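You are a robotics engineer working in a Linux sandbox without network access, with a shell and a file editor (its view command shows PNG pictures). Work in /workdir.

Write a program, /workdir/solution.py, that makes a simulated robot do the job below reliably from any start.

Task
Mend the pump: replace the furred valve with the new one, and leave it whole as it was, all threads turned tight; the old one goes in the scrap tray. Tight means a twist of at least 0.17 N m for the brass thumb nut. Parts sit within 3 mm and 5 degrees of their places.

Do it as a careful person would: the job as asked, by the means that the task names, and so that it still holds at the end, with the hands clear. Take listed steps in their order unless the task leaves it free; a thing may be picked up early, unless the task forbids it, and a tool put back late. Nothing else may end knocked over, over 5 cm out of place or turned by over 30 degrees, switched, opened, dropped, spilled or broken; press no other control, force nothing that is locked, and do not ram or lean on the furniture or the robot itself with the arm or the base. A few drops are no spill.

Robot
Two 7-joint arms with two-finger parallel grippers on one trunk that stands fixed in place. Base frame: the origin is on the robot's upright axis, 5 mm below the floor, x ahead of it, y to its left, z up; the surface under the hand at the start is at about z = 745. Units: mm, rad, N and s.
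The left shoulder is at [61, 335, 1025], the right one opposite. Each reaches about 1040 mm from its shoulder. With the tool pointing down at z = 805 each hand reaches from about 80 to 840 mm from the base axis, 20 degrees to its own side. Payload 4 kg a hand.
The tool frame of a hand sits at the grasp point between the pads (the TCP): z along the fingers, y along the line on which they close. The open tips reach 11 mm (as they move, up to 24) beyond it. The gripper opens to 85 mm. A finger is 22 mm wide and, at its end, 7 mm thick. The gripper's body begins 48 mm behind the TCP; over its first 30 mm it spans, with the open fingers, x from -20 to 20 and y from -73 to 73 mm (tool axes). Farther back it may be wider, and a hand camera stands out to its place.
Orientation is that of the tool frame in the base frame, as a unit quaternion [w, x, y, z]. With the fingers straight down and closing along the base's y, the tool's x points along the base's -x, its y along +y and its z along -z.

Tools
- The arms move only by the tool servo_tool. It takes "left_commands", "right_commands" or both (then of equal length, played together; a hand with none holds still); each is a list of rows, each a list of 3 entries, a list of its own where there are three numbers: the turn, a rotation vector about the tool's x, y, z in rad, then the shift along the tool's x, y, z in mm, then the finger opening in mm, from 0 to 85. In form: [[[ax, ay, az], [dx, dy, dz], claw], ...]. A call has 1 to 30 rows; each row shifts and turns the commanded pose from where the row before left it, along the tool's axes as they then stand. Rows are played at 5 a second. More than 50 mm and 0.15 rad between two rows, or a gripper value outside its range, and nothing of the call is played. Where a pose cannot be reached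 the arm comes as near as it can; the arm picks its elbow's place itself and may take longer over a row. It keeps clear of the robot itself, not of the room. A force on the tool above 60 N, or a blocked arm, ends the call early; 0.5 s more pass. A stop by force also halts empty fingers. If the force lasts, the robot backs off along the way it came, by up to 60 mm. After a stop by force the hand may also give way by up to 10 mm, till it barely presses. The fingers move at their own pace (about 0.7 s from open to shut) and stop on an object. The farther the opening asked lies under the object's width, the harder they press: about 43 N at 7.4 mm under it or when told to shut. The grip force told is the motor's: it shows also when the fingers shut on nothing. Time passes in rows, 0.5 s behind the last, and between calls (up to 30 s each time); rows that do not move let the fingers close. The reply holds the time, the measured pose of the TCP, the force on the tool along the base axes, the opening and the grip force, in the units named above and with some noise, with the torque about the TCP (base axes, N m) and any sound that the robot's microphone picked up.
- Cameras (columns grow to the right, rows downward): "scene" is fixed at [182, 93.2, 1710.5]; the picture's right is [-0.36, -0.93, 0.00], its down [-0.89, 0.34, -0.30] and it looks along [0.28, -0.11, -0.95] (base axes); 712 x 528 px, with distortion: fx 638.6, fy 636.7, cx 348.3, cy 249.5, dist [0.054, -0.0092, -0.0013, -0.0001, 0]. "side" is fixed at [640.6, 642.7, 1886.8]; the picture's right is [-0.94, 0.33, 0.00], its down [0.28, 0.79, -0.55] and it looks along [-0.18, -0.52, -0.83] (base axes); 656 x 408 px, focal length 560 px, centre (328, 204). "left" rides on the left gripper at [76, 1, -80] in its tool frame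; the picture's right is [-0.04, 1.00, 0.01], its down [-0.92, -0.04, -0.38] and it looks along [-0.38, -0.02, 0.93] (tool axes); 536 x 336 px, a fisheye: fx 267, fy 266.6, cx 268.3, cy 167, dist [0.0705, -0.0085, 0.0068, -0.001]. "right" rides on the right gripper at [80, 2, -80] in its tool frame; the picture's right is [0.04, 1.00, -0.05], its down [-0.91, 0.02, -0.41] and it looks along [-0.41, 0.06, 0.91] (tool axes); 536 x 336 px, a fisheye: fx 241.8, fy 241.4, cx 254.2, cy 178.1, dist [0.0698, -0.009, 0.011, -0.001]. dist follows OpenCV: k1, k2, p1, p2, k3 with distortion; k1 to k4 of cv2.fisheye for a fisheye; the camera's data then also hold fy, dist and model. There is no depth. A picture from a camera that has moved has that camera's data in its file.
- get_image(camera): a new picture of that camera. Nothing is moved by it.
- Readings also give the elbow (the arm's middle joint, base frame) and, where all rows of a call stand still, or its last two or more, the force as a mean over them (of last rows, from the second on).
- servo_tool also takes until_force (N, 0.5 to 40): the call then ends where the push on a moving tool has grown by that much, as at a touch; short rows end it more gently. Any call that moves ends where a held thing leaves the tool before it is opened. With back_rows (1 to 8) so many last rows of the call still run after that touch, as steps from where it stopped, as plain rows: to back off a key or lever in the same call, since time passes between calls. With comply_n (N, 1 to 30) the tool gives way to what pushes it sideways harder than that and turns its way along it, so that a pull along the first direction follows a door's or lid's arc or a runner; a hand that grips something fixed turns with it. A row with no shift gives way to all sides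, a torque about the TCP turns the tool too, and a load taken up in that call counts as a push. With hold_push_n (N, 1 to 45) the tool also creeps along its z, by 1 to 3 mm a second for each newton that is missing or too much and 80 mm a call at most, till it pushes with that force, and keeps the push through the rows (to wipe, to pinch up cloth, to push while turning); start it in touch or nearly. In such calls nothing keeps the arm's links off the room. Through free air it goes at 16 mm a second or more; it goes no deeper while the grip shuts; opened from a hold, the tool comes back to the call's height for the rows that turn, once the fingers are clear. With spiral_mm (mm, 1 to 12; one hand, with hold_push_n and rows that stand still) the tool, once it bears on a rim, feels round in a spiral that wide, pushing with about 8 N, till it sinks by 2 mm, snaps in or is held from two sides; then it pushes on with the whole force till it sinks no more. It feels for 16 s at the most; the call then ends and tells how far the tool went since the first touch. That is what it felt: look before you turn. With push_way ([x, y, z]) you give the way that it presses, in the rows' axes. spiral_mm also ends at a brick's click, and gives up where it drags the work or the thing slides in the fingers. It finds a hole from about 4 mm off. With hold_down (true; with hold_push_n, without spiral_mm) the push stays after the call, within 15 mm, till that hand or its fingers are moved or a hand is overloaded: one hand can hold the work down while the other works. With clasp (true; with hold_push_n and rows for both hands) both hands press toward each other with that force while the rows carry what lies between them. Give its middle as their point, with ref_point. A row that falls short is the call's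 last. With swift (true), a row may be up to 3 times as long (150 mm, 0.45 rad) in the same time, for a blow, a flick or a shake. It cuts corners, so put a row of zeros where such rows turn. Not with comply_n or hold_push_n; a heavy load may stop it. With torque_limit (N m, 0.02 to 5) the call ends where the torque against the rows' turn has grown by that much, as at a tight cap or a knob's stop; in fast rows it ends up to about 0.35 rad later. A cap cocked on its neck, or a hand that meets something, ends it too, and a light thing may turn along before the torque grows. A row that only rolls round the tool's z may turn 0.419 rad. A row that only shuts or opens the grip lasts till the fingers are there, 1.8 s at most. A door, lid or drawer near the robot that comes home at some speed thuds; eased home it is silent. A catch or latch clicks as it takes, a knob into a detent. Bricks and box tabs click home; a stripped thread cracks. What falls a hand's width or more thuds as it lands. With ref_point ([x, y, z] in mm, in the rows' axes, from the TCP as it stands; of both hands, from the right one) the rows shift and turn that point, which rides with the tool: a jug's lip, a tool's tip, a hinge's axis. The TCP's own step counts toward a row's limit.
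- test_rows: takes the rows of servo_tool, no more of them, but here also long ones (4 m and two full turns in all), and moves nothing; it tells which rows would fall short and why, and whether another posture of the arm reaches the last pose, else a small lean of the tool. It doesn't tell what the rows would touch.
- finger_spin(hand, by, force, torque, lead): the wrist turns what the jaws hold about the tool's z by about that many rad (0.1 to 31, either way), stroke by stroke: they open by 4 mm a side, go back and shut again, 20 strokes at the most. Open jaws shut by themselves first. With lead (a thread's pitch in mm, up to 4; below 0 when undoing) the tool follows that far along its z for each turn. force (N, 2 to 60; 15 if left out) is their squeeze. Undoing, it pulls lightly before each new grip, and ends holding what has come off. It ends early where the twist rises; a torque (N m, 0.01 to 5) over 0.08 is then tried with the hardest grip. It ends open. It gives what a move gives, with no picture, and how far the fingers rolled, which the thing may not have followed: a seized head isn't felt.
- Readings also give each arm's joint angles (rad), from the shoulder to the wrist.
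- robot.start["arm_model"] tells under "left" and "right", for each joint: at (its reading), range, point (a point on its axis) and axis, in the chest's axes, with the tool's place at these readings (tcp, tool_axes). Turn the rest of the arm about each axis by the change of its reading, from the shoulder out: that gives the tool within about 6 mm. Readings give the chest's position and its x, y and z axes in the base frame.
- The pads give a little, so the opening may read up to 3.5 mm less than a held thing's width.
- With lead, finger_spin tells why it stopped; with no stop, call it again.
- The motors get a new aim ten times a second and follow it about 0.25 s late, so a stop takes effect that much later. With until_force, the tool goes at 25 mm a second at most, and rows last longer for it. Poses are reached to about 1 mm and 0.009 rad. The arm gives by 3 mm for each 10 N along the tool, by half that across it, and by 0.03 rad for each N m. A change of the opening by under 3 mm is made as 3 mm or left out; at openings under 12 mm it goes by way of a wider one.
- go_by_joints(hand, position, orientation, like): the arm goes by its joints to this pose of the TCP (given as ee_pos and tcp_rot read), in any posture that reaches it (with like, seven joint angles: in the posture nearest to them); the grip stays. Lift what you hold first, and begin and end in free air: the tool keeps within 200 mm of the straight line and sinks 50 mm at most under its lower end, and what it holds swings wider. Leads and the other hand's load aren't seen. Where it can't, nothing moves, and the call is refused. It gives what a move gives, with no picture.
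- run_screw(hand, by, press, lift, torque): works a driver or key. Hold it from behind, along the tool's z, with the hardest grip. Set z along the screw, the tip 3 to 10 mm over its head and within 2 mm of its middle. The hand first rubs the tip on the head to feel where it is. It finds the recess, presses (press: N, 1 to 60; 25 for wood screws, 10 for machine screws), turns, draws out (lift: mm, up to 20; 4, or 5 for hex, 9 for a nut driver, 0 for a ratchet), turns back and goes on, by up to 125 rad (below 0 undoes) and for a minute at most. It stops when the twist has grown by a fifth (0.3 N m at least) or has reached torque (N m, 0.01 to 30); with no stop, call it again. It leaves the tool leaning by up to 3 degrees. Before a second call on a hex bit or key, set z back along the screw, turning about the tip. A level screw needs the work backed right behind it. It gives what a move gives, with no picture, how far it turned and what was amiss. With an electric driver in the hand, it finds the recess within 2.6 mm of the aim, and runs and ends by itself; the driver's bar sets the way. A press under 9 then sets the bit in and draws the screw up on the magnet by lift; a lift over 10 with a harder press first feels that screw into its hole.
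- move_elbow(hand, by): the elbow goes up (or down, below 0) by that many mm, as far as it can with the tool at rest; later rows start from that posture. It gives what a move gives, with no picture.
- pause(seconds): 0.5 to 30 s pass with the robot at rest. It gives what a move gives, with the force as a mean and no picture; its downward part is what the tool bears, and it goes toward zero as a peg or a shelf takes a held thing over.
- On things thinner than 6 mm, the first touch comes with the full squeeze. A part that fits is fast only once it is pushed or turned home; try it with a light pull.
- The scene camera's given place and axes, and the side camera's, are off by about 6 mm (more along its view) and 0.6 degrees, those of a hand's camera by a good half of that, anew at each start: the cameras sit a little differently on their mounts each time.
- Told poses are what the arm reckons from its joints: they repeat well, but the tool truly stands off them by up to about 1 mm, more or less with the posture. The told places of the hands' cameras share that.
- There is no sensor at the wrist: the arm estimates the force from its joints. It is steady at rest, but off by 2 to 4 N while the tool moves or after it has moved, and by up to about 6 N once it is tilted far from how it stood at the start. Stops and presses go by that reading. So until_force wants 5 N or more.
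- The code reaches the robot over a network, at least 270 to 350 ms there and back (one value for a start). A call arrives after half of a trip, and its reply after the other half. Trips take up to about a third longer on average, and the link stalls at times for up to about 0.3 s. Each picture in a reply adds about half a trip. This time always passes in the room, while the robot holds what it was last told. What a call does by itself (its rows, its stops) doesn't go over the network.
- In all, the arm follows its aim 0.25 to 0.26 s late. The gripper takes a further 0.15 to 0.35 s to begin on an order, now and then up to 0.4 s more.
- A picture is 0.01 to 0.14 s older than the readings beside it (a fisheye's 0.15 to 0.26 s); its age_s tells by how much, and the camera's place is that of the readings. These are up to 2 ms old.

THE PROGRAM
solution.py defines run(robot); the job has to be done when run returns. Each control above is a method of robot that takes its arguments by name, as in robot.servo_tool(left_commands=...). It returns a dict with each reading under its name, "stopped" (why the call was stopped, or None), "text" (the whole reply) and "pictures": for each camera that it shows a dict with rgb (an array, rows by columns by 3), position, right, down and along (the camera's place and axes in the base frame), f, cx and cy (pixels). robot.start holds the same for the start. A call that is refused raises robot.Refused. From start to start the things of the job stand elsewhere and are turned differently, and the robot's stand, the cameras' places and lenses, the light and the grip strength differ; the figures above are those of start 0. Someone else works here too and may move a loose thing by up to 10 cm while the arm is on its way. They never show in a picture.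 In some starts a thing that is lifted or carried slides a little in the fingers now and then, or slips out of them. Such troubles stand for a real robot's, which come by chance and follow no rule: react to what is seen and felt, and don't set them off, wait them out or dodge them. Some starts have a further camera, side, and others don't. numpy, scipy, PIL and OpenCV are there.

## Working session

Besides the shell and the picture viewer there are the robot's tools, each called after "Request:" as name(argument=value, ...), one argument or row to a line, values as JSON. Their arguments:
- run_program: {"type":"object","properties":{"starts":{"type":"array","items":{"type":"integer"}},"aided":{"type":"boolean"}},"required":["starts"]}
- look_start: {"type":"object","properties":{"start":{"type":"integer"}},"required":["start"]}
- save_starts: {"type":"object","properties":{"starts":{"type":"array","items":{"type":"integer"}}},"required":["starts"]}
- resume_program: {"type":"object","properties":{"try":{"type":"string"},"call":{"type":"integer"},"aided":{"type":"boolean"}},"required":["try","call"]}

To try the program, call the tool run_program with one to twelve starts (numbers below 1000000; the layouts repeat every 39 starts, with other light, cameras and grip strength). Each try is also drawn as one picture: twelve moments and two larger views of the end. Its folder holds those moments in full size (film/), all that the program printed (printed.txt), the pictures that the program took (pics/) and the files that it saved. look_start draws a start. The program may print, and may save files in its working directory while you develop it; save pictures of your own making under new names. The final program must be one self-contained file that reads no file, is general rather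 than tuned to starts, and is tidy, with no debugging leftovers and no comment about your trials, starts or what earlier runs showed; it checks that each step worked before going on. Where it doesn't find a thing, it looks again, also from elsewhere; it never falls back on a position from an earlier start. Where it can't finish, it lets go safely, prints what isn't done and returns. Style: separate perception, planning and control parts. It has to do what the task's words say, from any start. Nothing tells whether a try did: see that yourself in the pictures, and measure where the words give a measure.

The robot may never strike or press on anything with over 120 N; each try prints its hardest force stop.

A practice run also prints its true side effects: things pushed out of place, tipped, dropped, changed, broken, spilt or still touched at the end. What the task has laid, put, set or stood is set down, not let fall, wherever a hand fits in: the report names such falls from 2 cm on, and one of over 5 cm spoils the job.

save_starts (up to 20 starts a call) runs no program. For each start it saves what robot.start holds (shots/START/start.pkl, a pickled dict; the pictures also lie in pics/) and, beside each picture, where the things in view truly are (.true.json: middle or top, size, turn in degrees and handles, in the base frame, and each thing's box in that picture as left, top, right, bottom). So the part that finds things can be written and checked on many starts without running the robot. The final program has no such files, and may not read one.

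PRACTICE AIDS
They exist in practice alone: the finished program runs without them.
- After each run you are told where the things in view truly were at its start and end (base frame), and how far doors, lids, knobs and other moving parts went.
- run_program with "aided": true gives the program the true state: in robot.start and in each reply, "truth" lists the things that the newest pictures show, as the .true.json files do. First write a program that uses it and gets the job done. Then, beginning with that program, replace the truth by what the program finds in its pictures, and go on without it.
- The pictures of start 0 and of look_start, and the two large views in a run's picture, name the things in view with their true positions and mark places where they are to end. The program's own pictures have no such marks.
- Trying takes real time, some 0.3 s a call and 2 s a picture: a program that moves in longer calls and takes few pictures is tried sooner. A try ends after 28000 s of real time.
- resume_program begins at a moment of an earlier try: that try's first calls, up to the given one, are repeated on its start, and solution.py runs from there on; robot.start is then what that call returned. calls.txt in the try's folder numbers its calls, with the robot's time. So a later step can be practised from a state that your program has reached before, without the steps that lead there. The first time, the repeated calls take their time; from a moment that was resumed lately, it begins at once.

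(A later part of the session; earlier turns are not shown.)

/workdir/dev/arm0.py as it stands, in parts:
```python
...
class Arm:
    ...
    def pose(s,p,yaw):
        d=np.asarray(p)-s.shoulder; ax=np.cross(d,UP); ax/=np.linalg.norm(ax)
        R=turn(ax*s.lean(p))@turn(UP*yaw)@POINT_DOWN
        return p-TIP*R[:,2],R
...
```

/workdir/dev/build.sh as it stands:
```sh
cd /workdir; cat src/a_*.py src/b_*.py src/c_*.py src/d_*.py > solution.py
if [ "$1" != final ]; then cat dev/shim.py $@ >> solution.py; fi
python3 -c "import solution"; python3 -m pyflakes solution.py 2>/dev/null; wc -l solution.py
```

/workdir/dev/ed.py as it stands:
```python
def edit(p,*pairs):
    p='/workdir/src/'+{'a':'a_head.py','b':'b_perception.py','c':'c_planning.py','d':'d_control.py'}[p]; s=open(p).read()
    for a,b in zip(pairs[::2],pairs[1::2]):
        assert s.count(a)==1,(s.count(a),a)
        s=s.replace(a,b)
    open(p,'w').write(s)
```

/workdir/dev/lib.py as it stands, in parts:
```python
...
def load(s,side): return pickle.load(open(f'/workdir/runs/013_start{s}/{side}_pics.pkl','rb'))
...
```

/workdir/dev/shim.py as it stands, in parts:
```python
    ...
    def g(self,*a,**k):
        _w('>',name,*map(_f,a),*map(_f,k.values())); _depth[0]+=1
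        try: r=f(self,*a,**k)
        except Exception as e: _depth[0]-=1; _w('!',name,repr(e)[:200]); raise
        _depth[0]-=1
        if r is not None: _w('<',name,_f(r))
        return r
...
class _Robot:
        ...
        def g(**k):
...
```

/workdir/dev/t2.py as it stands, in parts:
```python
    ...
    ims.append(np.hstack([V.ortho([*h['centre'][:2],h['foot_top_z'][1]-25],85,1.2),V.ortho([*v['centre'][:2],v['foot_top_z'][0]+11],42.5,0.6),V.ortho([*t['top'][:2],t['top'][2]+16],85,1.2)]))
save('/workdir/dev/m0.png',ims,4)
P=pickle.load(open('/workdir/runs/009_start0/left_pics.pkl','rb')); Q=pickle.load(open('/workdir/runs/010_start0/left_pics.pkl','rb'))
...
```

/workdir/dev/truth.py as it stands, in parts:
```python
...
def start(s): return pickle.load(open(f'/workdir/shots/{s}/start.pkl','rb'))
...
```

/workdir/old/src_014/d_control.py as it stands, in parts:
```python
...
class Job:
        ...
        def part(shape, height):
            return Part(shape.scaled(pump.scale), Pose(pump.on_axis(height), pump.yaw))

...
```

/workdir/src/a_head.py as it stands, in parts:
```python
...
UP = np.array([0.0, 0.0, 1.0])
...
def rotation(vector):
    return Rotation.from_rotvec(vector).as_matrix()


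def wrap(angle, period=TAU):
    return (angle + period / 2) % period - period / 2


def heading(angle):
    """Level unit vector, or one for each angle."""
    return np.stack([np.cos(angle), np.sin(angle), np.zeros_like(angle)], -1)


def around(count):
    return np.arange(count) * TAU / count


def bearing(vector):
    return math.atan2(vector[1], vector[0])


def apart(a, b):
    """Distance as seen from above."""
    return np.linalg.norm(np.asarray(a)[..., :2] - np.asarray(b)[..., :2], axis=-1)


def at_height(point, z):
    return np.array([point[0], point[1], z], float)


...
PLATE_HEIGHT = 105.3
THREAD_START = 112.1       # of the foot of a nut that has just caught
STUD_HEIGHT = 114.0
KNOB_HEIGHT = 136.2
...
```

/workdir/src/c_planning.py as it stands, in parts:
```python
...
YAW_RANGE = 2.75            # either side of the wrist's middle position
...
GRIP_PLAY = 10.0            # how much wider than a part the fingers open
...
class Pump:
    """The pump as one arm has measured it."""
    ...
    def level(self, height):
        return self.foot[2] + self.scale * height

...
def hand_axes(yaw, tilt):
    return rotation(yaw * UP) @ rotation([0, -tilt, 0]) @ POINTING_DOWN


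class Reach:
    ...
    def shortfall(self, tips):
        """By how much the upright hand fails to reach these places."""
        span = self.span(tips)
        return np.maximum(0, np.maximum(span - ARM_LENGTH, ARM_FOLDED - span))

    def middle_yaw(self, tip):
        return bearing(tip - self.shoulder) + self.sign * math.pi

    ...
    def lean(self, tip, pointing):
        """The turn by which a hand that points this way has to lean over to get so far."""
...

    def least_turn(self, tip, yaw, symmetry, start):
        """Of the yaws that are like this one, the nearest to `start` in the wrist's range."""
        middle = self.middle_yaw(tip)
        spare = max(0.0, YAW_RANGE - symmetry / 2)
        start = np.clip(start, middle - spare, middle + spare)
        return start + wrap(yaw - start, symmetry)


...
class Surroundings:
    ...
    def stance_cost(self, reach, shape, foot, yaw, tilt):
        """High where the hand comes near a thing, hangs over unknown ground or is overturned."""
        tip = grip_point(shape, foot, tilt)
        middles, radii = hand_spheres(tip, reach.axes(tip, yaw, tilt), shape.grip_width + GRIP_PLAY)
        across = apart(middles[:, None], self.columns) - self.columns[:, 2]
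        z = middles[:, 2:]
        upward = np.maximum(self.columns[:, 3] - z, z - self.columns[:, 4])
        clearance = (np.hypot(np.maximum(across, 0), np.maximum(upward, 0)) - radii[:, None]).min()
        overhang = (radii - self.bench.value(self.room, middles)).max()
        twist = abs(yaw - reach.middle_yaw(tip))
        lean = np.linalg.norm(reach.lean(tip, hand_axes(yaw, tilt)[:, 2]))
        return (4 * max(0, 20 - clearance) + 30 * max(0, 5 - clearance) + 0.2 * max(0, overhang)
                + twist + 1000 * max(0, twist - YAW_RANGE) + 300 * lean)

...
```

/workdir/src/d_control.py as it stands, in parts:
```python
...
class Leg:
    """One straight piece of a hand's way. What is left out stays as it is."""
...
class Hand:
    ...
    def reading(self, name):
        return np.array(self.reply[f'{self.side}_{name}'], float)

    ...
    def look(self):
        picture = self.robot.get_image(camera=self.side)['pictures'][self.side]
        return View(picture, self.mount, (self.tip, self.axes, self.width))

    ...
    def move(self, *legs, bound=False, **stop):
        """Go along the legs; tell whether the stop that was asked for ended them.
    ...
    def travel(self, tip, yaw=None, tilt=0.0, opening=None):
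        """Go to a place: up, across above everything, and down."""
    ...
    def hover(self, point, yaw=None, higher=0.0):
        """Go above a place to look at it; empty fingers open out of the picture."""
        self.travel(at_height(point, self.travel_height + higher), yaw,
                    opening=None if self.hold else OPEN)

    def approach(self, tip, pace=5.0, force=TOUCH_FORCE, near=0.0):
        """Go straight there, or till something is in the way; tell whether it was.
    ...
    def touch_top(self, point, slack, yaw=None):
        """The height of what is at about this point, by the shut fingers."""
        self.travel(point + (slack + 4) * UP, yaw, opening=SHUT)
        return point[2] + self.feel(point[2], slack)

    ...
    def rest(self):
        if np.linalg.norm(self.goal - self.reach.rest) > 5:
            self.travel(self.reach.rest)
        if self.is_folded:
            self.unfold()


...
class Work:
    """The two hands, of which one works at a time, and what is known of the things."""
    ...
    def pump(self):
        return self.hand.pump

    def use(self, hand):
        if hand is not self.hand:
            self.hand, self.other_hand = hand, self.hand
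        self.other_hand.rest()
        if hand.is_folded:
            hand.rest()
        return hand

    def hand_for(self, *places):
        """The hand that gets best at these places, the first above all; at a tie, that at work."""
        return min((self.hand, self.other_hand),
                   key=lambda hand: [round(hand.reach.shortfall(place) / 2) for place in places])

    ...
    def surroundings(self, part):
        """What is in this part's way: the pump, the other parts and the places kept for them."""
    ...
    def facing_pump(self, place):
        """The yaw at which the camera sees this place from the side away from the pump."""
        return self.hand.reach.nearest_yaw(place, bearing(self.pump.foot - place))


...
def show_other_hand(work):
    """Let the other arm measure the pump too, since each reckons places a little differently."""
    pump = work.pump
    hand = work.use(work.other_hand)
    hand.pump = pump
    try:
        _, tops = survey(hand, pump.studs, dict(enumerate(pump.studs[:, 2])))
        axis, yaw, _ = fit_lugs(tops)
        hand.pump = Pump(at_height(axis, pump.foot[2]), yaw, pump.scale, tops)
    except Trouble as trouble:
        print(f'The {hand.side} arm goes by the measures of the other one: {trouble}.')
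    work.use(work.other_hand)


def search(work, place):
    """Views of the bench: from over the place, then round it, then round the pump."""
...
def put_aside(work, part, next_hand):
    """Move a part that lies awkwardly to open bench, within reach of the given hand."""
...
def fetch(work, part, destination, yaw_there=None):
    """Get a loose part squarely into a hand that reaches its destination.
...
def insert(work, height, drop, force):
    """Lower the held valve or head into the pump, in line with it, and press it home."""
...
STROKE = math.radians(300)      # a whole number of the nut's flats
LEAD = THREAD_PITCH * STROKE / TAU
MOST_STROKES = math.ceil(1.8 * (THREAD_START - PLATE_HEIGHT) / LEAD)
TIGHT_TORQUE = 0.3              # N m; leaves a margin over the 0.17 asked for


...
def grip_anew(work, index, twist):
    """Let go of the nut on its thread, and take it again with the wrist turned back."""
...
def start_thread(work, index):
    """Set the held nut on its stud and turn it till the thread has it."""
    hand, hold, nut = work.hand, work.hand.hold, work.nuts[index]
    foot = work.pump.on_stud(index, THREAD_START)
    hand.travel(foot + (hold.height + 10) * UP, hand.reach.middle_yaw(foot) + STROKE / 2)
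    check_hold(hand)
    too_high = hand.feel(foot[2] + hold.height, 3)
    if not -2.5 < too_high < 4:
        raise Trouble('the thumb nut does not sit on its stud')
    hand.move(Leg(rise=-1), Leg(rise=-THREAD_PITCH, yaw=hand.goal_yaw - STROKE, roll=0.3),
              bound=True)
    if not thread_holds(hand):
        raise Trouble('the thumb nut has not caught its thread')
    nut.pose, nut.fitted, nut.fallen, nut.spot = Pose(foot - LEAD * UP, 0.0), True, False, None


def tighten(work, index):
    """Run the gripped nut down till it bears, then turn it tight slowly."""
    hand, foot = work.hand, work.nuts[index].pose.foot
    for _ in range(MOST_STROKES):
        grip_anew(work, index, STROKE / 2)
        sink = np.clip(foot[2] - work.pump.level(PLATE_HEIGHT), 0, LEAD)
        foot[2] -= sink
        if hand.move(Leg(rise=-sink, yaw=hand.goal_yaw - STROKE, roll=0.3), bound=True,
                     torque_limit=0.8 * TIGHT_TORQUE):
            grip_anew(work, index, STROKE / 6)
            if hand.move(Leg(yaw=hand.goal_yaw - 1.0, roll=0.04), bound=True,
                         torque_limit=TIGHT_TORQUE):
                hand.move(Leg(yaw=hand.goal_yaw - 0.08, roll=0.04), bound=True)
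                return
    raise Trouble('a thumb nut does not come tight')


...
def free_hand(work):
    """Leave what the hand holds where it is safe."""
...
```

```bash
cd /workdir && cat > dev/t22.py <<'E'
import re,glob,sys,numpy as np
for f in sorted(glob.glob(sys.argv[1])):
    L=[]
    for l in open(f):
        m=re.search(r'\. [lr] (\d+) \[.*?\] y(-?\d+) .* T (\S+) w (\S+) g (\S+)(.*)',l)
        if m:
            s=re.search(r'stopped in row (\d+)',m[6]); L.append((int(m[1]),int(m[2]),float(m[3]),float(m[4]),float(m[5]),int(s[1]) if s and 'torque' in m[6] else 0))
        elif '< feel' in l: L.append((0,0,float(l.split()[-1]),0,0,0))
    free=[x[2] for x in L if x[3]>80]
    out=[]
    for i,x in enumerate(L[:-6]):
        if x[0]==25 and x[5]:
            h=[y[2] for y in L[i:i+9] if y[0]==0]
            out.append('r%d %.2f>%.2f h%.1f'%(x[5],x[2]-L[i+2][2],L[i+1][2]-L[i+2][2],h[0]+3))
    print(f.split('/')[1],'sd %.2f'%np.std(free),'fast stops',sum(1 for x in L if x[0]==18 and x[5]),'|',' | '.join(out))
E
python3 dev/t22.py 'runs/01[78]*/log.txt'
```

```text
017_start13 sd 0.11 fast stops 3 | r5 -0.31>0.31 h0.2 | r8 -0.12>0.36 h0.2 | r24 -0.08>0.43 h0.3
017_start2 sd 0.08 fast stops 4 | r7 -0.07>0.40 h0.2 | r3 0.15>0.42 h0.2 | r16 -0.16>0.44 h0.1
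017_start20 sd 0.06 fast stops 0 | 
017_start21 sd 0.09 fast stops 5 | r12 0.23>0.45 h0.2 | r4 0.03>0.37 h0.2 | r17 0.20>0.17 h0.2
017_start24 sd 0.10 fast stops 5 | r3 -0.04>0.16 h-0.1 | r3 -0.17>0.24 h0.1 | r17 -0.20>0.16 h-0.1
017_start28 sd 0.12 fast stops 4 | r2 0.06>0.30 h0.3 | r5 -0.24>0.19 h0.2 | r5 -0.10>0.44 h0.2
017_start36 sd 0.05 fast stops 0 | 
017_start38 sd 0.08 fast stops 3 | r3 -0.11>0.34 h0.3 | r3 -0.26>0.31 h0.3 | r3 0.14>0.43 h0.2
017_start4 sd 0.07 fast stops 8 | r2 -0.21>0.23 h0.3 | r7 -0.13>0.43 h0.2 | r17 -0.04>0.32 h0.0
017_start5 sd 0.10 fast stops 3 | r4 0.00>0.38 h0.5 | r8 -0.06>0.46 h0.3 | r11 0.18>0.37 h0.2
017_start6 sd 0.08 fast stops 6 | r8 -0.18>0.42 h0.1 | r2 -0.02>0.39 h-0.1 | r2 0.10>0.45 h0.1
017_start9 sd 0.12 fast stops 4 | r2 -0.03>0.36 h-0.0 | r3 0.00>0.29 h-0.0 | r8 -0.12>0.45 h0.0
018_start10 sd 0.11 fast stops 11 | r5 -0.13>0.15 h0.2 | r12 -0.18>0.36 h0.5 | r3 0.05>0.27 h0.4
018_start11 sd 0.07 fast stops 7 | r6 0.11>0.29 h-0.1 | r2 0.04>0.29 h-0.2 | r6 -0.09>0.24 h-0.0
018_start12 sd 0.07 fast stops 3 | r3 -0.23>0.11 h0.1 | r3 -0.30>0.26 h-0.1 | r7 -0.25>0.33 h-0.2
018_start14 sd 0.09 fast stops 4 | r8 0.09>0.41 h-0.0 | r10 -0.06>0.37 h-0.1 | r8 0.04>0.40 h-0.1
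018_start15 sd 0.07 fast stops 4 | r2 -0.06>0.27 h0.1 | r6 -0.17>0.47 h0.3 | r9 -0.11>0.40 h0.0
018_start16 sd 0.09 fast stops 6 | r9 -0.29>0.33 h0.4 | r12 -0.06>0.46 h0.4 | r11 0.00>0.37 h0.1
018_start17 sd 0.07 fast stops 3 | r7 -0.08>0.38 h0.2 | r2 -0.08>0.31 h0.4 | r2 -0.02>0.36 h0.3
018_start18 sd 0.07 fast stops 8 | r15 0.07>0.30 h0.3 | r9 -0.13>0.40 h0.2 | r4 -0.16>0.42 h0.2
018_start20 sd 0.07 fast stops 4 | r3 0.03>0.46 h1.1 | r6 -0.19>0.30 h1.0 | r2 -0.12>0.27 h0.1
018_start22 sd 0.13 fast stops 15 | r3 0.03>0.06 h5.2 | r12 -0.10>0.31 h0.1 | r13 0.09>0.13 h2.1 | r25 -0.26>0.23 h0.4 | r2 0.07>0.37 h0.0
018_start23 sd 0.09 fast stops 5 | r3 -0.24>0.38 h-0.1 | r5 -0.16>0.43 h0.0 | r6 -0.08>0.37 h-0.4
018_start36 sd 0.06 fast stops 3 | r4 -0.19>0.47 h0.3 | r3 -0.19>0.26 h-0.1 | r6 -0.34>0.38 h0.1
```

```bash
cd /workdir && grep -il "crack\|strip" runs/*/printed.txt runs/*/log.txt; ls runs | head -30 | tr '\n' ' '; grep -l "finger_spin\|torque_limit" runs/00*/solution.py runs/01[0-3]*/solution.py; wc -l runs/00*/printed.txt runs/01[0-2]*/printed.txt; grep -n "finger_spin\|torque_limit" dev/e*.py | cut -c1-220
```

```text
003_start0 004_start0 006_start0 007_start0 008_start0 009_start0 010_start0 011_start0 012_start0 013_start13 013_start19 013_start20 013_start21 013_start24 013_start28 013_start3 013_start30 013_start36 013_start6 013_start7 013_start8 014_start0 014_start19 014_start36 015_start1 015_start13 015_start20 015_start28 015_start3 015_start36 runs/006_start0/solution.py
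runs/008_start0/solution.py
runs/011_start0/solution.py
runs/012_start0/solution.py
   34 runs/003_start0/printed.txt
   47 runs/004_start0/printed.txt
   28 runs/006_start0/printed.txt
   62 runs/007_start0/printed.txt
   42 runs/008_start0/printed.txt
   85 runs/009_start0/printed.txt
   34 runs/010_start0/printed.txt
   18 runs/011_start0/printed.txt
   42 runs/012_start0/printed.txt
  392 total
dev/e3.py:8:        L.last=robot.finger_spin(hand='left',by=-6.28,force=30,lead=-1.0); L.show('spin'); txt(L.last)
dev/e5.py:20:    L.rows(roll(2.5,0,step=0.2),torque_limit=0.15); sh(L,'tight .15'); nut()
dev/e5.py:23:    L.rows(roll(2.5,0,step=0.1),torque_limit=0.25); sh(L,'tight .25'); nut()
dev/e5.py:28:    L.last=robot.finger_spin(hand='left',by=2,force=20,lead=1.0,torque=0.25); sh(L,'spin .25'); nut(); home()
dev/e5.py:29:    L.rows(Z(0)); L.rows(roll(1,0,step=0.05),torque_limit=0.35); sh(L,'tight .35'); nut()
dev/e8.py:14:            st=L.go(dict(opening=0),dict(up=-1.0 if i==0 else 0),dict(to=p-UP*(1.0 if i==0 else 0),yaw=mid-H,roll=0.3),loaded=True,torque_limit=0.25); L.show('turn')
dev/e8.py:23:                L.go(dict(opening=0),dict(yaw=mid-0.5,roll=0.06),torque_limit=0.3,loaded=True); L.show('final')
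```

```bash
cd /workdir && tail -22 runs/008_start0/printed.txt | cut -c1-330; cat runs/011_start0/printed.txt | tail -8 | cut -c1-200; sed -n 418,423p runs/018_start22/calls.txt; awk '$1>=414 && $1<=422' runs/018_start22/log.txt | sed 's/  */ /g' | cut -c1-170
```

```text
   NUT [([493.0, 14.0, 858.0], -19.0)] 29
tight .25 t 90.6 p [493.1  14.  876.1] yaw -172.1 F [1.2, -0.6, -0.6] Tz -0.19 w 23.2 gf 42.5
  TXT ['stopped in row 15 (left hand): the torque grew by the amount asked; the commanded pose is now the measured one']
   NUT [([493.0, 14.0, 858.0], -96.0)] 39
open t 92.5 p [493.1  14.  876.2] yaw -171.9 F [0.7, 0.1, -0.5] Tz -0.01 w 32.4 gf 0.1
undo t 96.6 p [493.   13.9 876.4] yaw -93.8 F [-0.4, 0.5, -0.3] Tz 0.04 w 23.2 gf 43.0
   NUT [([493.0, 14.0, 858.0], -19.0)] 47
tight soft t 101.1 p [492.9  14.2 876.3] yaw 122.8 F [-2.2, -0.9, -1.7] Tz 0.1 w 24.0 gf 19.0
   NUT [([493.0, 14.0, 858.0], -90.0)] 54
open t 103.0 p [492.9  14.2 876.3] yaw 122.9 F [-0.7, -0.5, -2.0] Tz 0.05 w 32.4 gf 0.1
spin .25 t 117.8 p [492.1  14.2 876.8] yaw 153.8 F [0.2, 0.3, -0.2] Tz 0.11 w 36.4 gf 0.0
  TXT ['fingers rolled: 0.349', 'strokes: 2', 'stopped: the twist at the wrist rose to the torque asked for']
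   NUT [([493.0, 14.0, 858.0], -99.0)] 76
tight .35 t 124.8 p [492.5  14.1 876.4] yaw 151.8 F [1.2, -0.4, -1.3] Tz -0.11 w 23.6 gf 42.4
  TXT ['stopped in row 11 (left hand): the torque grew by the amount asked; the commanded pose is now the measured one']
   NUT [([493.0, 14.0, 858.0], -99.0)] 87
open t 126.8 p [492.4  14.1 876.4] yaw 151.6 F [1.3, -0.5, -1.4] Tz 0.05 w 32.4 gf 0.0
tight hard t 130.9 p [493.1  13.5 877.3] yaw 94.5 F [-1.6, -0.3, 0.4] Tz 0.19 w 23.2 gf 42.2
   NUT [([493.0, 14.0, 858.0], -100.0)] 96
open t 132.9 p [493.5  13.7 876.4] yaw 94.3 F [0.4, -0.2, -0.6] Tz 0.03 w 32.4 gf 0.1
undo t 138.6 p [493.1  13.1 876.7] yaw -94.2 F [1.4, -1.7, -0.1] Tz 0.08 w 23.6 gf 43.0
   NUT [([493.0, 14.0, 858.0], -21.0)] 107
[0, 3] t 553.9 tip [493.63  17.43 861.5 ] yaw 304.1 F [ 0.2  0.  -1.6] Tz 0.18 w 23.2 gf 42.8 ['stopped in row 7 (left hand): the force on the tool changed by as much']
up t 555.1 tip [496.75  13.79 865.9 ] yaw 304.5 F [ 0.3 -0.1 -1.3] Tz -0.11 w 23.2 gf 42.6 
[4, 0] t 557.2 tip [496.8   13.31 861.4 ] yaw 304.5 F [0.1 0.6 0. ] Tz -0.01 w 23.2 gf 43.5 ['stopped in row 6 (left hand): the force on the tool changed by as much']
up t 558.5 tip [493.05  15.02 865.9 ] yaw 303.9 F [ 0.1 -0.6 -1.7] Tz 0.06 w 23.2 gf 43.0 
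[0, 0] t 560.5 tip [493.56  13.52 861.7 ] yaw 304.5 F [ 0.  -0.1 -0.4] Tz 0.0 w 23.2 gf 43.1 ['stopped in row 6 (left hand): the force on the tool changed by as much']
    [([493.0, 14.0, 865.0], -10.0, 6)]
turn t 567.7 tip [493.23  13.9  861.9 ] yaw -17.1 F [-1.1  0.3  3.5] Tz 0.03 w 23.2 gf 43.0 
pull t 569.0 tip [492.56  13.29 864.2 ] yaw -16.9 F [ 0.2  0.4 -1.3] Tz -0.11 w 23.2 gf 42.7 
418 1327.2 s servo_tool
419 1333.4 s servo_tool
420 1335.0 s servo_tool
421 1336.3 s servo_tool
422 1338.6 s servo_tool
423 1341.7 s servo_tool
 414 1306.8 . l 11 [430.9 143.8 860.1] y-56 l0.3 F [ 1.7 0. -0.4] T -0.22 w 24.1 g 31.7 q [ 1.3 0.9 1.5 1.9 -0.9 1.3 -1.7]
 415 1314.6 . l 18 [429.8 143.8 859.3] y3 l0.1 F [-2.9 -1.8 0.8] T -0.2 w 24.1 g 31.8 q [-0.3 0.8 -1.2 1.8 0.8 1.1 1.8]
 416 1321.8 . l 18 [430.9 143.6 858.7] y-56 l0.3 F [ 2.5 -0.1 0.2] T -0.26 w 24.1 g 31.9 q [ 1.3 0.9 1.4 1.9 -0.9 1.3 -1.7]
 417 1324.1 . l 18 [429.6 143.3 858.4] y-129 l0.1 F [ 0.7 -1. 0.6] T -0.27 w 24.1 g 32.1 q [ 0.8 0.5 0.4 1.9 -0.2 0.9 -1.1] stopped in row 5 (left hand): the torque grew 
 418 1327.2 . l 6 [430.6 144.2 859. ] y-157 l0.2 F [0.1 0.1 0.3] T -0.16 w 24.4 g 31.6 q [ 0.5 0.4 0. 1.9 -0. 0.8 -0.8]
 419 1333.4 . l 25 [430.7 143.4 859. ] y150 l0.2 F [ 0.5 -0.9 0.2] T -0.55 w 24.1 g 32.2 q [ 0.3 0.5 -0.2 1.9 0.1 0.8 -0.1] stopped in row 25 (left hand): the torque grew
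 420 1335.0 . l 3 [430.8 143.3 859. ] y146 l0.2 F [ 0.1 -2.2 -0.1] T -0.06 w 24.4 g 31.7 q [ 0.3 0.5 -0.2 1.9 0.1 0.8 0. ]
 421 1336.3 . l 1 [430.7 143.3 859. ] y145 l0.2 F [ 0.3 -1.4 -0.1] T -0.29 w 34.4 g 0.1 q [ 0.3 0.5 -0.2 1.9 0.1 0.8 0. ]
 422 1338.6 . l 7 [430.2 143. 884.8] y145 l0.2 F [1.3 0. 0.2] T -0.26 w 0.0 g 25.1 q [ 0.3 0.4 -0.2 1.8 0.1 0.9 0. ]
 422 1338.6 > feel 874.58 6
 422 1338.6 > approach [430.2 143.6 862.6] 1.50 5.00 18.00
```

```bash
cd /workdir && cat > dev/t23.py <<'E'
import re,glob,sys,numpy as np,pickle
for f in sorted(glob.glob(sys.argv[1])):
    out=[];tot=None;prev=0;g=[];first=None
    for l in open(f):
        if '> start_thread' in l: tot=0; first=None
        m=re.search(r'\. [lr] (\d+) \[.*?\] y(-?\d+) .* T (\S+) w (\S+) g (\S+)(.*)',l)
        if m:
            n,y=int(m[1]),int(m[2])
            if tot is not None:
                if n==19: tot+=300; y0=prev; g.append(float(m[5])); w=float(m[4])
                elif tot and n==18 and abs((prev-y0+180)%360-180)<3: tot+=(prev-y)%360
                elif tot and n in(25,3): tot+=(prev-y+5)%360-5
            prev=y
        if '< feel' in l and tot is not None:
            if tot==0: first=float(l.split()[-1])
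            else: out.append('%.1f %.2f h%.1f'%(first,tot/360,float(l.split()[-1])+3)); tot=None
    with open(f.replace('log.txt','views.pkl'),'rb') as F:
        for _ in range(12): Q=pickle.load(F)
    if out: print(f.split('/')[1],'scale %.3f exp %.2f g%.0f'%(Q['pump']['scale'],6.8*Q['pump']['scale'],g[0]),' | '.join(out))
E
python3 dev/t23.py 'runs/01[78]*/log.txt'
```

```text
017_start13 scale 1.028 exp 6.99 g42 -2.0 4.99 h0.2 | -2.1 5.02 h0.2 | -1.8 5.14 h0.3
017_start2 scale 0.991 exp 6.74 g47 -1.0 6.05 h0.2 | -1.1 6.05 h0.2 | -0.8 6.10 h0.1
017_start21 scale 1.012 exp 6.88 g42 0.4 7.08 h0.2 | -0.3 7.06 h0.2 | 0.1 7.16 h0.2
017_start24 scale 1.004 exp 6.83 g40 -1.0 6.26 h-0.1 | -0.9 6.26 h0.1 | -0.9 6.57 h-0.1
017_start28 scale 1.024 exp 6.96 g32 -0.8 5.97 h0.3 | -1.2 6.00 h0.2 | -0.7 6.02 h0.2
017_start38 scale 0.985 exp 6.70 g39 -1.2 5.42 h0.3 | -1.8 5.44 h0.3 | -1.4 5.48 h0.2
017_start4 scale 1.001 exp 6.81 g42 -0.6 6.84 h0.3 | -0.3 6.91 h0.2 | -0.1 6.92 h0.0
017_start5 scale 1.012 exp 6.88 g37 0.0 6.82 h0.5 | 0.4 6.88 h0.3 | 0.3 6.91 h0.2
017_start6 scale 0.993 exp 6.76 g47 -1.0 6.04 h0.1 | -1.0 6.19 h-0.1 | -1.4 6.24 h0.1
017_start9 scale 1.021 exp 6.94 g34 -1.6 5.45 h-0.0 | -1.9 5.49 h-0.0 | -1.9 5.53 h0.0
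018_start10 scale 1.022 exp 6.95 g36 -1.5 5.53 h0.2 | -1.5 5.54 h0.5 | -1.3 5.57 h0.4
018_start11 scale 1.003 exp 6.82 g37 -1.6 5.47 h-0.1 | -2.0 5.43 h-0.2 | -2.0 5.47 h-0.0
018_start12 scale 1.007 exp 6.84 g35 -0.3 6.94 h0.1 | -0.2 6.89 h-0.1 | -0.2 6.94 h-0.2
018_start14 scale 0.974 exp 6.63 g41 -1.4 5.94 h-0.0 | -1.1 6.01 h-0.1 | -1.3 5.96 h-0.1
018_start15 scale 0.965 exp 6.56 g41 0.1 7.27 h0.1 | 0.2 7.34 h0.3 | 0.1 7.40 h0.0
018_start16 scale 1.032 exp 7.01 g36 -2.0 5.31 h0.4 | -1.8 5.30 h0.4 | -2.0 5.30 h0.1
018_start17 scale 0.974 exp 6.62 g40 -1.6 5.11 h0.2 | -1.4 5.11 h0.4 | -1.4 5.11 h0.3
018_start18 scale 1.006 exp 6.84 g42 -0.3 7.06 h0.3 | -0.5 6.52 h0.2 | -0.4 6.49 h0.2
018_start20 scale 1.026 exp 6.97 g42 -1.5 5.47 h1.1 | -1.4 5.47 h1.0 | -1.4 5.45 h0.1
018_start22 scale 1.037 exp 7.05 g32 -0.7 1.48 h5.2 | -0.6 6.52 h0.1 | -0.7 4.52 h2.1 | 0.2 6.53 h0.4 | -1.2 6.44 h0.0
018_start23 scale 1.007 exp 6.85 g37 2.4 6.85 h-0.1 | -0.4 6.84 h0.0 | -0.1 6.83 h-0.4
018_start36 scale 1.002 exp 6.81 g43 -0.0 6.66 h0.3 | -0.1 6.65 h-0.1 | -0.1 6.68 h0.1
```

```bash
cd /workdir && cat > dev/x2.py <<'E'
def _run(robot):
    w=Work(robot); h=w.use(w.other_hand)
    k=int(abs(robot.start['left_ee_pos'][0]*10))%1
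    for P in ([420,-80,900],[580,0,900]):
      P=np.array(P,float)
      for tw in (0,0.7,-1.57,2.3,2.7):
        for tilt in (-1.0,0.5):
            mid=h.reach.middle_yaw(P)
            try:
                h.travel(P,mid+tw,tilt); a=h.reading('joint angles')
                dy=h.yaw-h.goal_yaw
                h.travel(P,mid+tw,0.0)
                print(P[0],tw,tilt,a,'dy %.2f'%dy,h.reading('joint angles'))
            except Trouble as e:
                print(P[0],tw,tilt,e,h.reading('joint angles')); 
                h.rest()
E
sh dev/build.sh dev/x2.py
```

```text
1668 solution.py
```

Request:
run_program(
  starts=[36],
  aided=true,
)

```text
start 36: the program ran to its end; ended at 170 s after 46 calls; force stops 0; side effects: none; picture: runs/019_start36/film.png
truly, at the start (base frame, mm): valve middle [560.0, 128.0, 751.0], turned -127.0 degrees; pump head middle [665.0, -8.0, 854.0], turned -97.0 degrees; brass thumb nut middle [704.0, -13.0, 854.0], turned -159.0 degrees; brass thumb nut middle [630.0, 35.0, 854.0], turned -51.0 degrees; brass thumb nut middle [621.0, -41.0, 853.0], turned -97.0 degrees; pump scrap top [584.0, -113.0, 743.0], turned -144.0 degrees; spacer tube middle [553.0, -263.0, 787.0], turned -112.0 degrees; spacer tube middle [535.0, -309.0, 787.0], turned -112.0 degrees; spacer tube middle [516.0, -354.0, 787.0], turned -112.0 degrees; spacer holder middle [535.0, -309.0, 752.0], turned -112.0 degrees; sealing washer middle [465.0, -326.0, 744.0], turned -96.0 degrees; sealing washer middle [454.0, -430.0, 744.0], turned -123.0 degrees; scrap tray middle [584.0, -113.0, 751.0], turned -144.0 degrees; vent dome middle [701.0, -311.0, 760.0], turned -110.0 degrees; sealing washer middle [509.0, -506.0, 744.0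], turned -136.0 degrees; thumb nut middle [465.0, -571.0, 747.0], turned -136.0 degrees
truly, at the end (base frame, mm): valve middle [560.0, 128.0, 751.0], turned -127.0 degrees; pump head middle [665.0, -8.0, 854.0], turned -97.0 degrees; brass thumb nut middle [704.0, -13.0, 854.0], turned -159.0 degrees; brass thumb nut middle [630.0, 35.0, 854.0], turned -51.0 degrees; brass thumb nut middle [621.0, -41.0, 853.0], turned -97.0 degrees; pump scrap top [584.0, -113.0, 743.0], turned -144.0 degrees; scrap tray middle [584.0, -113.0, 751.0], turned -144.0 degrees; spacer tube middle [553.0, -263.0, 787.0], turned -112.0 degrees; spacer tube middle [535.0, -309.0, 787.0], turned -112.0 degrees; spacer holder middle [535.0, -309.0, 752.0], turned -112.0 degrees; vent dome middle [701.0, -311.0, 760.0], turned -110.0 degrees; spacer tube middle [516.0, -354.0, 787.0], turned -112.0 degrees; sealing washer middle [465.0, -326.0, 744.0], turned -96.0 degrees; leaflet middle [998.0, -65.0, 877.0], turned -89.0 degrees
420.0 0 -1.0 the right arm falls short of its aim [-0.8  0.6 -1.4  2.5 -0.5 -0.4  1.2]
420.0 0 0.5 [ 0.3  0.9 -0.7  1.1  0.4  1.8 -0.3] dy 0.01 [ 0.1  0.6 -0.8  1.7  0.5  1.1 -0.4]
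420.0 0.7 -1.0 [-0.9  1.  -1.3  2.4  0.8 -0.   0.6] dy 0.00 [-0.   0.7 -1.1  1.7  0.6  1.1  0.1]
420.0 0.7 0.5 [ 0.4  0.9 -0.8  1.3  0.7  1.8  0.1] dy -0.01 [-0.   0.7 -1.1  1.7  0.6  1.2  0.1]
420.0 -1.57 -1.0 [ 1.2  0.8  0.   1.6  0.8  1.5 -2.5] dy -0.00 [ 0.5  0.4 -0.2  1.7  0.1  1.  -1.7]
420.0 -1.57 0.5 [ 0.   0.6 -0.4  1.7 -0.3  1.1 -1.1] dy 0.00 [ 0.4  0.4 -0.2  1.7  0.1  1.  -1.7]
420.0 2.3 -1.0 [-0.1  1.5 -1.5  0.9  0.5  2.   1.9] dy 0.00 [-0.1  0.9 -1.5  1.7  0.9  1.4  1.4]
420.0 2.3 0.5 [ 0.1  0.7 -1.3  2.   1.3  1.3  0.9] dy 0.00 [-0.1  0.9 -1.4  1.7  0.9  1.4  1.5]
420.0 2.7 -1.0 the right arm falls short of its aim [ 0.1  1.2 -0.9  0.8  0.3  2.   2.3]
420.0 2.7 0.5 [ 0.1  0.4 -0.9  2.2  1.2  0.7  1.4] dy 0.00 [-0.1  0.7 -1.1  1.7  0.7  1.2  2.1]
580.0 0 -1.0 [ 0.   0.8 -0.8  2.2 -0.5 -0.8  0.7] dy 0.00 [ 0.8  0.9  0.6  1.  -0.4  1.4  0.2]
580.0 0 0.5 [ 0.6  1.2  0.5  0.2 -0.4  2.   0.1] dy -0.00 [ 0.8  0.9  0.5  1.  -0.4  1.4  0.2]
580.0 0.7 -1.0 [-0.5  1.  -1.   1.9 -0.8  0.2  2. ] dy 0.00 [ 0.6  0.8  0.1  1.  -0.1  1.3  0.7]
580.0 0.7 0.5 [0.7 1.2 0.2 0.2 0.1 2.  0.7] dy 0.02 [ 0.6  0.8  0.1  1.  -0.   1.3  0.7]
580.0 -1.57 -1.0 [ 1.3  1.3  1.1  0.8 -0.1  1.5 -1.7] dy 0.00 [ 0.9  0.9  0.8  1.  -0.6  1.4 -1.2]
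580.0 -1.57 0.5 [ 0.5  1.   0.6  0.9 -0.9  1.6 -1. ] dy 0.00 [ 0.9  0.9  0.8  1.  -0.6  1.4 -1.2]
580.0 2.3 -1.0 [ 0.2  1.3 -0.4  0.2 -0.4  2.   2.3] dy -0.17 [ 0.5  0.8 -0.1  1.   0.   1.3  2.3]
580.0 2.3 0.5 [0.9 0.7 0.2 1.5 0.4 0.8 1.8] dy 0.00 [ 0.5  0.8 -0.1  1.   0.1  1.3  2.3]
580.0 2.7 -1.0 [ 0.3  1.3 -0.3  0.2 -0.2  2.   2.6] dy -0.17 [ 0.5  0.8 -0.1  1.   0.1  1.3  2.7]
580.0 2.7 0.5 [0.7 0.6 0.  1.6 0.5 0.6 2.2] dy -0.00 [ 0.5  0.8 -0.2  1.   0.1  1.3  2.6]
real 97 s, clock 169, calls 46
```

```bash
cd /workdir && cat > /tmp/e.py <<'E'
import sys; sys.path.insert(0,'/workdir/dev')
from ed import edit
edit('a',"THREAD_START = 112.1 ","THREAD_START = 111.6 ")
edit('d','''MOST_STROKES = math.ceil(1.8 * (THREAD_START - PLATE_HEIGHT) / LEAD)
TIGHT_TORQUE = 0.3              # N m; leaves a margin over the 0.17 asked for
''','''MOST_STROKES = math.ceil(2.2 * (THREAD_START - PLATE_HEIGHT) / LEAD)
TIGHT_TORQUE = 0.22             # N m; leaves a margin over the 0.17 asked for
STOP_TORQUE = 0.3
''',
"if not -2.5 < too_high < 4:","if not -3.5 < too_high < 4.5:",
'''def tighten(work, index):
    """Run the gripped nut down till it bears, then turn it tight slowly."""
''','''def firm_twist(work, index):
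    """Turn the nut on slowly till it stops the hand; tell the twist that it then bears."""
    hand = work.hand
    grip_anew(work, index, STROKE / 6)
    if not hand.move(Leg(yaw=hand.goal_yaw - 1.0, roll=0.04), bound=True, torque_limit=STOP_TORQUE):
        return 0.0
    hand.move(Leg(yaw=hand.goal_yaw - 0.08, roll=0.04), bound=True)
    loaded = hand.reading('torque')[2]
    hand.move(Leg(opening=hand.width + GRIP_PLAY), bound=True)
    return loaded - hand.reading('torque')[2]


def comes_tight(work, index):
    """The torque reading wanders, so the nut has to bear the twist in two of three goes."""
    twists = [firm_twist(work, index)]
    while twists[-1] and len(twists) < 3:
        twists.append(firm_twist(work, index))
    return sum(twist >= TIGHT_TORQUE for twist in twists) >= 2


def tighten(work, index):
    """Run the gripped nut down till it bears, then turn it tight slowly."""
''',
'''                     torque_limit=0.8 * TIGHT_TORQUE):
            grip_anew(work, index, STROKE / 6)
            if hand.move(Leg(yaw=hand.goal_yaw - 1.0, roll=0.04), bound=True,
                         torque_limit=TIGHT_TORQUE):
                hand.move(Leg(yaw=hand.goal_yaw - 0.08, roll=0.04), bound=True)
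                return
''','''                     torque_limit=0.85 * STOP_TORQUE) and comes_tight(work, index):
            return
''',
'''        hand.pump = Pump(at_height(axis, pump.foot[2]), yaw, pump.scale, tops)
''','''        knob = at_height(axis, pump.level(KNOB_HEIGHT))
        higher = 0.0 if hand.reach.shortfall(knob) > 5 else hand.touch_top(knob, 4) - knob[2]
        hand.pump = Pump(at_height(axis, pump.foot[2] + higher), yaw, pump.scale, tops + higher * UP)
''')
edit('c','''        lean = np.linalg.norm(reach.lean(tip, hand_axes(yaw, tilt)[:, 2]))
''','',"+ twist + 1000 * max(0, twist - YAW_RANGE) + 300 * lean)","+ reach.strain(tip, yaw, tilt))",
'''        twist = abs(yaw - reach.middle_yaw(tip))
''','',
"or is overturned.","or is strained.",
'''    def least_turn(''','''    def strain(self, tip, yaw, tilt):
        """High where the wrist is twisted too far, or tilted too far along the arm."""
        twist, pointing = abs(yaw - self.middle_yaw(tip)), hand_axes(yaw, tilt)[:, 2]
        along_arm = abs(pointing @ heading(bearing(tip - self.shoulder)))
        return (twist + 1000 * max(0, twist - YAW_RANGE) + 1000 * max(0, along_arm - 0.6)
                + 300 * np.linalg.norm(self.lean(tip, pointing)))

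    def least_turn(''')
E
python3 /tmp/e.py; cat > dev/x3.py <<'E'
def _run(robot):
    w=Work(robot)
    for st in (measure_pump, show_other_hand, find_supplies, partial(remove_nut,index=0)): st(w)
    def quarter(part,foot,width,t1=0.5,t2=-1.0,hh=2,yaw=None):
        h=w.hand; S=w.surroundings(part); mid=h.reach.middle_yaw(foot)
        if yaw is None: yaw=min(mid+wrap(part.pose.yaw+around(12)-mid),key=lambda y:S.stance_cost(h.reach,part.shape,foot,y,t1)+S.stance_cost(h.reach,part.shape,foot,y,t2))
        tip=foot+(hh+11*math.sin(t1))*UP
        h.travel(tip+40*UP,yaw,t1,width+12); h.look(); h.approach(tip); h.move(Leg(opening=0),bound=True); print('w',h.width)
        h.move(Leg(rise=50),Leg(tilt=t2)); h.look(); h.approach(foot,2); print('z',h.tip[2]-foot[2]); h.move(Leg(opening=min(85,width+14)),bound=True)
        return yaw
    def pics(part,foot):
        h=w.hand; yaw=w.facing_pump(foot)
        for off in ([0,0,0],[0,45,0],[0,-45,0],[78,0,0],[-60,90,0],[150,-60,0]):
            h.hover(foot+rotation(yaw*UP)@off,yaw); h.look()
        h.hover(foot,yaw)
        print([(t['name'],t['centre'],t['yaw'],t['tilt']) for t in robot.get_image(camera=h.side)['truth'] if 'centre' in t and apart(t['centre'],foot)<40],foot)
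    nut=w.nuts[0]; foot=nut.pose.foot
    yaw=quarter(nut,foot,24); pics(nut,foot)
    quarter(nut,foot,24,yaw=yaw); pics(nut,foot)
    for _ in range(2):
        try:
            fetch(w,nut,w.pump.studs[0]); start_thread(w,0); print('THREADED'); free_hand(w); break
        except Trouble as e:
            print(e); free_hand(w)
    v=w.new_valve; w.use(w.hand_for(v.pose.foot)); put_aside(w,v,w.hand); foot=v.pose.foot
    quarter(v,foot,54,0.55,-1.2,0.8); pics(v,foot)
E
sh dev/build.sh dev/x3.py
```

```text
1702 solution.py
```

Request:
run_program(
  starts=[25,26,27,29],
  aided=true,
)

```text
start 25: the program ran to its end; ended at 374 s after 162 calls; force stops 0; side effects: none; picture: runs/020_start25/film.png
truly, at the start (base frame, mm): valve middle [528.0, 55.0, 742.0], turned -21.0 degrees; pump head middle [483.0, -78.0, 845.0], turned -96.0 degrees; brass thumb nut middle [522.0, -82.0, 844.0], turned -96.0 degrees; brass thumb nut middle [447.0, -36.0, 844.0], turned -177.0 degrees; brass thumb nut middle [440.0, -112.0, 844.0], turned -96.0 degrees; pump scrap top [595.0, -89.0, 734.0], turned -107.0 degrees; spacer tube middle [355.0, -425.0, 776.0], turned -67.0 degrees; spacer tube middle [374.0, -469.0, 776.0], turned -67.0 degrees; vent dome middle [511.0, -460.0, 751.0], turned -106.0 degrees; spacer tube middle [393.0, -513.0, 776.0], turned -67.0 degrees; sealing washer middle [291.0, -376.0, 734.0], turned -87.0 degrees; spacer holder middle [374.0, -469.0, 743.0], turned -67.0 degrees; leaflet middle [779.0, -184.0, 873.0], turned -95.0 degrees; scrap tray middle [595.0, -89.0, 742.0], turned -107.0 degrees; sealing washer middle [324.0, -519.0, 734.0], turned -72.0 degrees
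truly, at the end (base frame, mm): valve middle [599.0, 59.0, 742.0], turned -35.0 degrees; pump head middle [483.0, -78.0, 845.0], turned -96.0 degrees; brass thumb nut middle [522.0, -82.0, 848.0], turned 133.0 degrees; brass thumb nut middle [447.0, -36.0, 844.0], turned -177.0 degrees; brass thumb nut middle [440.0, -112.0, 844.0], turned -96.0 degrees; pump scrap top [595.0, -89.0, 734.0], turned -107.0 degrees; scrap tray middle [595.0, -89.0, 742.0], turned -107.0 degrees; red plug middle [773.0, 239.0, 737.0], turned -96.0 degrees; leaflet middle [779.0, -184.0, 873.0], turned -95.0 degrees; white plug middle [780.0, 309.0, 737.0], turned -96.0 degrees
w 23.7
z 12.277181786669985
[('brass thumb nut', [551.0, -197.0, 742.0], 169.0, 90)] [ 551.1 -197.   730. ]
w 23.7
z 9.241959640664732
[('brass thumb nut', [550.0, -202.0, 737.0], -117.0, 180)] [ 551.1 -197.   730. ]
THREADED
w 50.8
Traceback (most recent call last):
  File "solution.py", line 1674, in run
    try: _run(_Robot(robot))
         ~~~~^^^^^^^^^^^^^^^
  File "solution.py", line 1702, in _run
    quarter(v,foot,54,0.55,-1.2,0.8); pics(v,foot)
    ~~~~~~~^^^^^^^^^^^^^^^^^^^^^^^^^
  File "solution.py", line 1685, in quarter
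    h.move(Leg(rise=50),Leg(tilt=t2)); h.look(); h.approach(foot,2); print('z',h.tip[2]-foot[2]); h.move(Leg(opening=min(85,width+14)),bound=True)
    ~~~~~~^^^^^^^^^^^^^^^^^^^^^^^^^^^
  File "solution.py", line 829, in move
    raise Trouble(why)
<run_path>.Trouble: stopped in row 3 (right hand): the held thing left the tool; the commanded pose is now the measured one

real 399 s, clock 374, calls 162

start 26: the program ran to its end; ended at 410 s after 166 calls; force stops 0; side effects: none; picture: runs/020_start26/film.png
truly, at the start (base frame, mm): valve middle [455.0, 149.0, 744.0], turned -24.0 degrees; pump head middle [468.0, -5.0, 842.0], turned -99.0 degrees; brass thumb nut middle [505.0, -11.0, 841.0], turned -99.0 degrees; brass thumb nut middle [436.0, 37.0, 841.0], turned -99.0 degrees; brass thumb nut middle [425.0, -35.0, 842.0], turned -32.0 degrees; pump scrap top [446.0, -165.0, 736.0], turned -85.0 degrees; spacer tube middle [343.0, -260.0, 780.0], turned -90.0 degrees; spacer tube middle [343.0, -310.0, 780.0], turned -90.0 degrees; scrap tray middle [446.0, -165.0, 745.0], turned -85.0 degrees; spacer tube middle [342.0, -359.0, 780.0], turned -90.0 degrees; spacer holder middle [343.0, -310.0, 745.0], turned -90.0 degrees; vent dome middle [498.0, -344.0, 753.0], turned -67.0 degrees; sealing washer middle [278.0, -319.0, 736.0], turned -119.0 degrees
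truly, at the end (base frame, mm): 
w 22.4
z 13.034151888704287
[('brass thumb nut', [557.0, 90.0, 744.0], 173.0, 90)] [557.   90.2 732.4]
w 22.4
z 9.673537623922925
[('brass thumb nut', [558.0, 93.0, 739.0], 158.0, 180)] [557.   90.2 732.4]
THREADED
w 51.2
Traceback (most recent call last):
  File "solution.py", line 1674, in run
    try: _run(_Robot(robot))
         ~~~~^^^^^^^^^^^^^^^
  File "solution.py", line 1702, in _run
    quarter(v,foot,54,0.55,-1.2,0.8); pics(v,foot)
    ~~~~~~~^^^^^^^^^^^^^^^^^^^^^^^^^
  File "solution.py", line 1685, in quarter
    h.move(Leg(rise=50),Leg(tilt=t2)); h.look(); h.approach(foot,2); print('z',h.tip[2]-foot[2]); h.move(Leg(opening=min(85,width+14)),bound=True)
    ~~~~~~^^^^^^^^^^^^^^^^^^^^^^^^^^^
  File "solution.py", line 829, in move
    raise Trouble(why)
<run_path>.Trouble: stopped in row 4 (left hand): the held thing left the tool; the commanded pose is now the measured one

real 417 s, clock 409, calls 166

start 27: the program ran to its end; ended at 727 s after 320 calls; force stops 0; side effects: none; picture: runs/020_start27/film.png
truly, at the start (base frame, mm): valve middle [430.0, 111.0, 751.0], turned 162.0 degrees; pump head middle [494.0, -54.0, 852.0], turned -76.0 degrees; brass thumb nut middle [531.0, -44.0, 850.0], turned -76.0 degrees; brass thumb nut middle [447.0, -27.0, 852.0], turned -179.0 degrees; brass thumb nut middle [466.0, -99.0, 851.0], turned -61.0 degrees; pump scrap top [610.0, -57.0, 743.0], turned 178.0 degrees; spacer tube middle [504.0, -306.0, 788.0], turned -74.0 degrees; spacer tube middle [518.0, -354.0, 788.0], turned -74.0 degrees; spacer tube middle [532.0, -402.0, 788.0], turned -74.0 degrees; spacer holder middle [518.0, -354.0, 752.0], turned -74.0 degrees; sealing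 washer middle [457.0, -412.0, 744.0], turned -121.0 degrees; vent dome middle [687.0, -383.0, 760.0], turned 0.0 degrees; sealing washer middle [430.0, -519.0, 744.0], turned -63.0 degrees; sealing washer middle [499.0, -550.0, 744.0], turned -103.0 degrees; scrap tray middle [610.0, -57.0, 751.0], turned 178.0 degrees; red plug middle [658.0, 344.0, 746.0], turned -76.0 degrees
truly, at the end (base frame, mm): valve middle [366.0, 53.0, 766.0], turned -168.0 degrees; pump head middle [494.0, -54.0, 852.0], turned -76.0 degrees; brass thumb nut middle [491.0, 109.0, 751.0], turned -145.0 degrees; brass thumb nut middle [447.0, -27.0, 852.0], turned -179.0 degrees; brass thumb nut middle [466.0, -99.0, 851.0], turned -61.0 degrees; pump scrap top [610.0, -57.0, 743.0], turned 178.0 degrees; scrap tray middle [610.0, -57.0, 751.0], turned 178.0 degrees; spacer tube middle [504.0, -306.0, 788.0], turned -74.0 degrees; white plug middle [641.0, 412.0, 746.0], turned -76.0 degrees; red plug middle [658.0, 344.0, 746.0], turned -76.0 degrees
w 22.8
z 13.05766702924359
[('brass thumb nut', [543.0, 66.0, 751.0], -149.0, 90)] [544.   65.8 739.1]
w 0.0
z 9.278963240796884
[] [544.   65.8 739.1]
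the thumb nut is not to be seen
the thumb nut is not to be seen
w 51.4
z 26.848277389431132
Traceback (most recent call last):
  File "solution.py", line 1674, in run
    try: _run(_Robot(robot))
         ~~~~^^^^^^^^^^^^^^^
  File "solution.py", line 1702, in _run
    quarter(v,foot,54,0.55,-1.2,0.8); pics(v,foot)
                                      ~~~~^^^^^^^^
  File "solution.py", line 1690, in pics
    h.hover(foot+rotation(yaw*UP)@off,yaw); h.look()
    ~~~~~~~^^^^^^^^^^^^^^^^^^^^^^^^^^^^^^^
  File "solution.py", line 863, in hover
    self.travel(at_height(point, self.travel_height + higher), yaw,
    ~~~~~~~~~~~^^^^^^^^^^^^^^^^^^^^^^^^^^^^^^^^^^^^^^^^^^^^^^^^^^^^
  File "solution.py", line 859, in travel
    self.move(*legs)
    ~~~~~~~~~^^^^^^^
  File "solution.py", line 831, in move
    self.settle()
    ~~~~~~~~~~~^^
  File "solution.py", line 842, in settle
    raise Trouble(f'the {self.side} arm falls short of its aim')
<run_path>.Trouble: the right arm falls short of its aim

real 661 s, clock 726, calls 320

start 29: the program ran to its end; ended at 424 s after 181 calls; force stops 0; side effects: none; picture: runs/020_start29/film.png
truly, at the start (base frame, mm): valve middle [451.0, 136.0, 741.0], turned -9.0 degrees; pump head middle [451.0, -69.0, 841.0], turned -82.0 degrees; brass thumb nut middle [489.0, -64.0, 840.0], turned -82.0 degrees; brass thumb nut middle [408.0, -37.0, 840.0], turned -82.0 degrees; brass thumb nut middle [418.0, -111.0, 841.0], turned -3.0 degrees; pump scrap top [555.0, -13.0, 734.0], turned 153.0 degrees; spacer tube middle [434.0, -317.0, 782.0], turned -89.0 degrees; spacer tube middle [435.0, -371.0, 782.0], turned -89.0 degrees; spacer tube middle [436.0, -425.0, 782.0], turned -89.0 degrees; scrap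 tray middle [555.0, -13.0, 742.0], turned 153.0 degrees; spacer holder middle [435.0, -371.0, 744.0], turned -89.0 degrees; sealing washer middle [363.0, -427.0, 734.0], turned -100.0 degrees
truly, at the end (base frame, mm): 
w 22.8
z 11.994822571262489
[('brass thumb nut', [550.0, -149.0, 742.0], 152.0, 90)] [ 552.4 -149.6  729.8]
w 23.1
z 9.564423670658698
[] [ 552.4 -149.6  729.8]
THREADED
w 51.1
z 26.519771245910647
[] [548.5 124.6 729.8]
real 439 s, clock 424, calls 181
```

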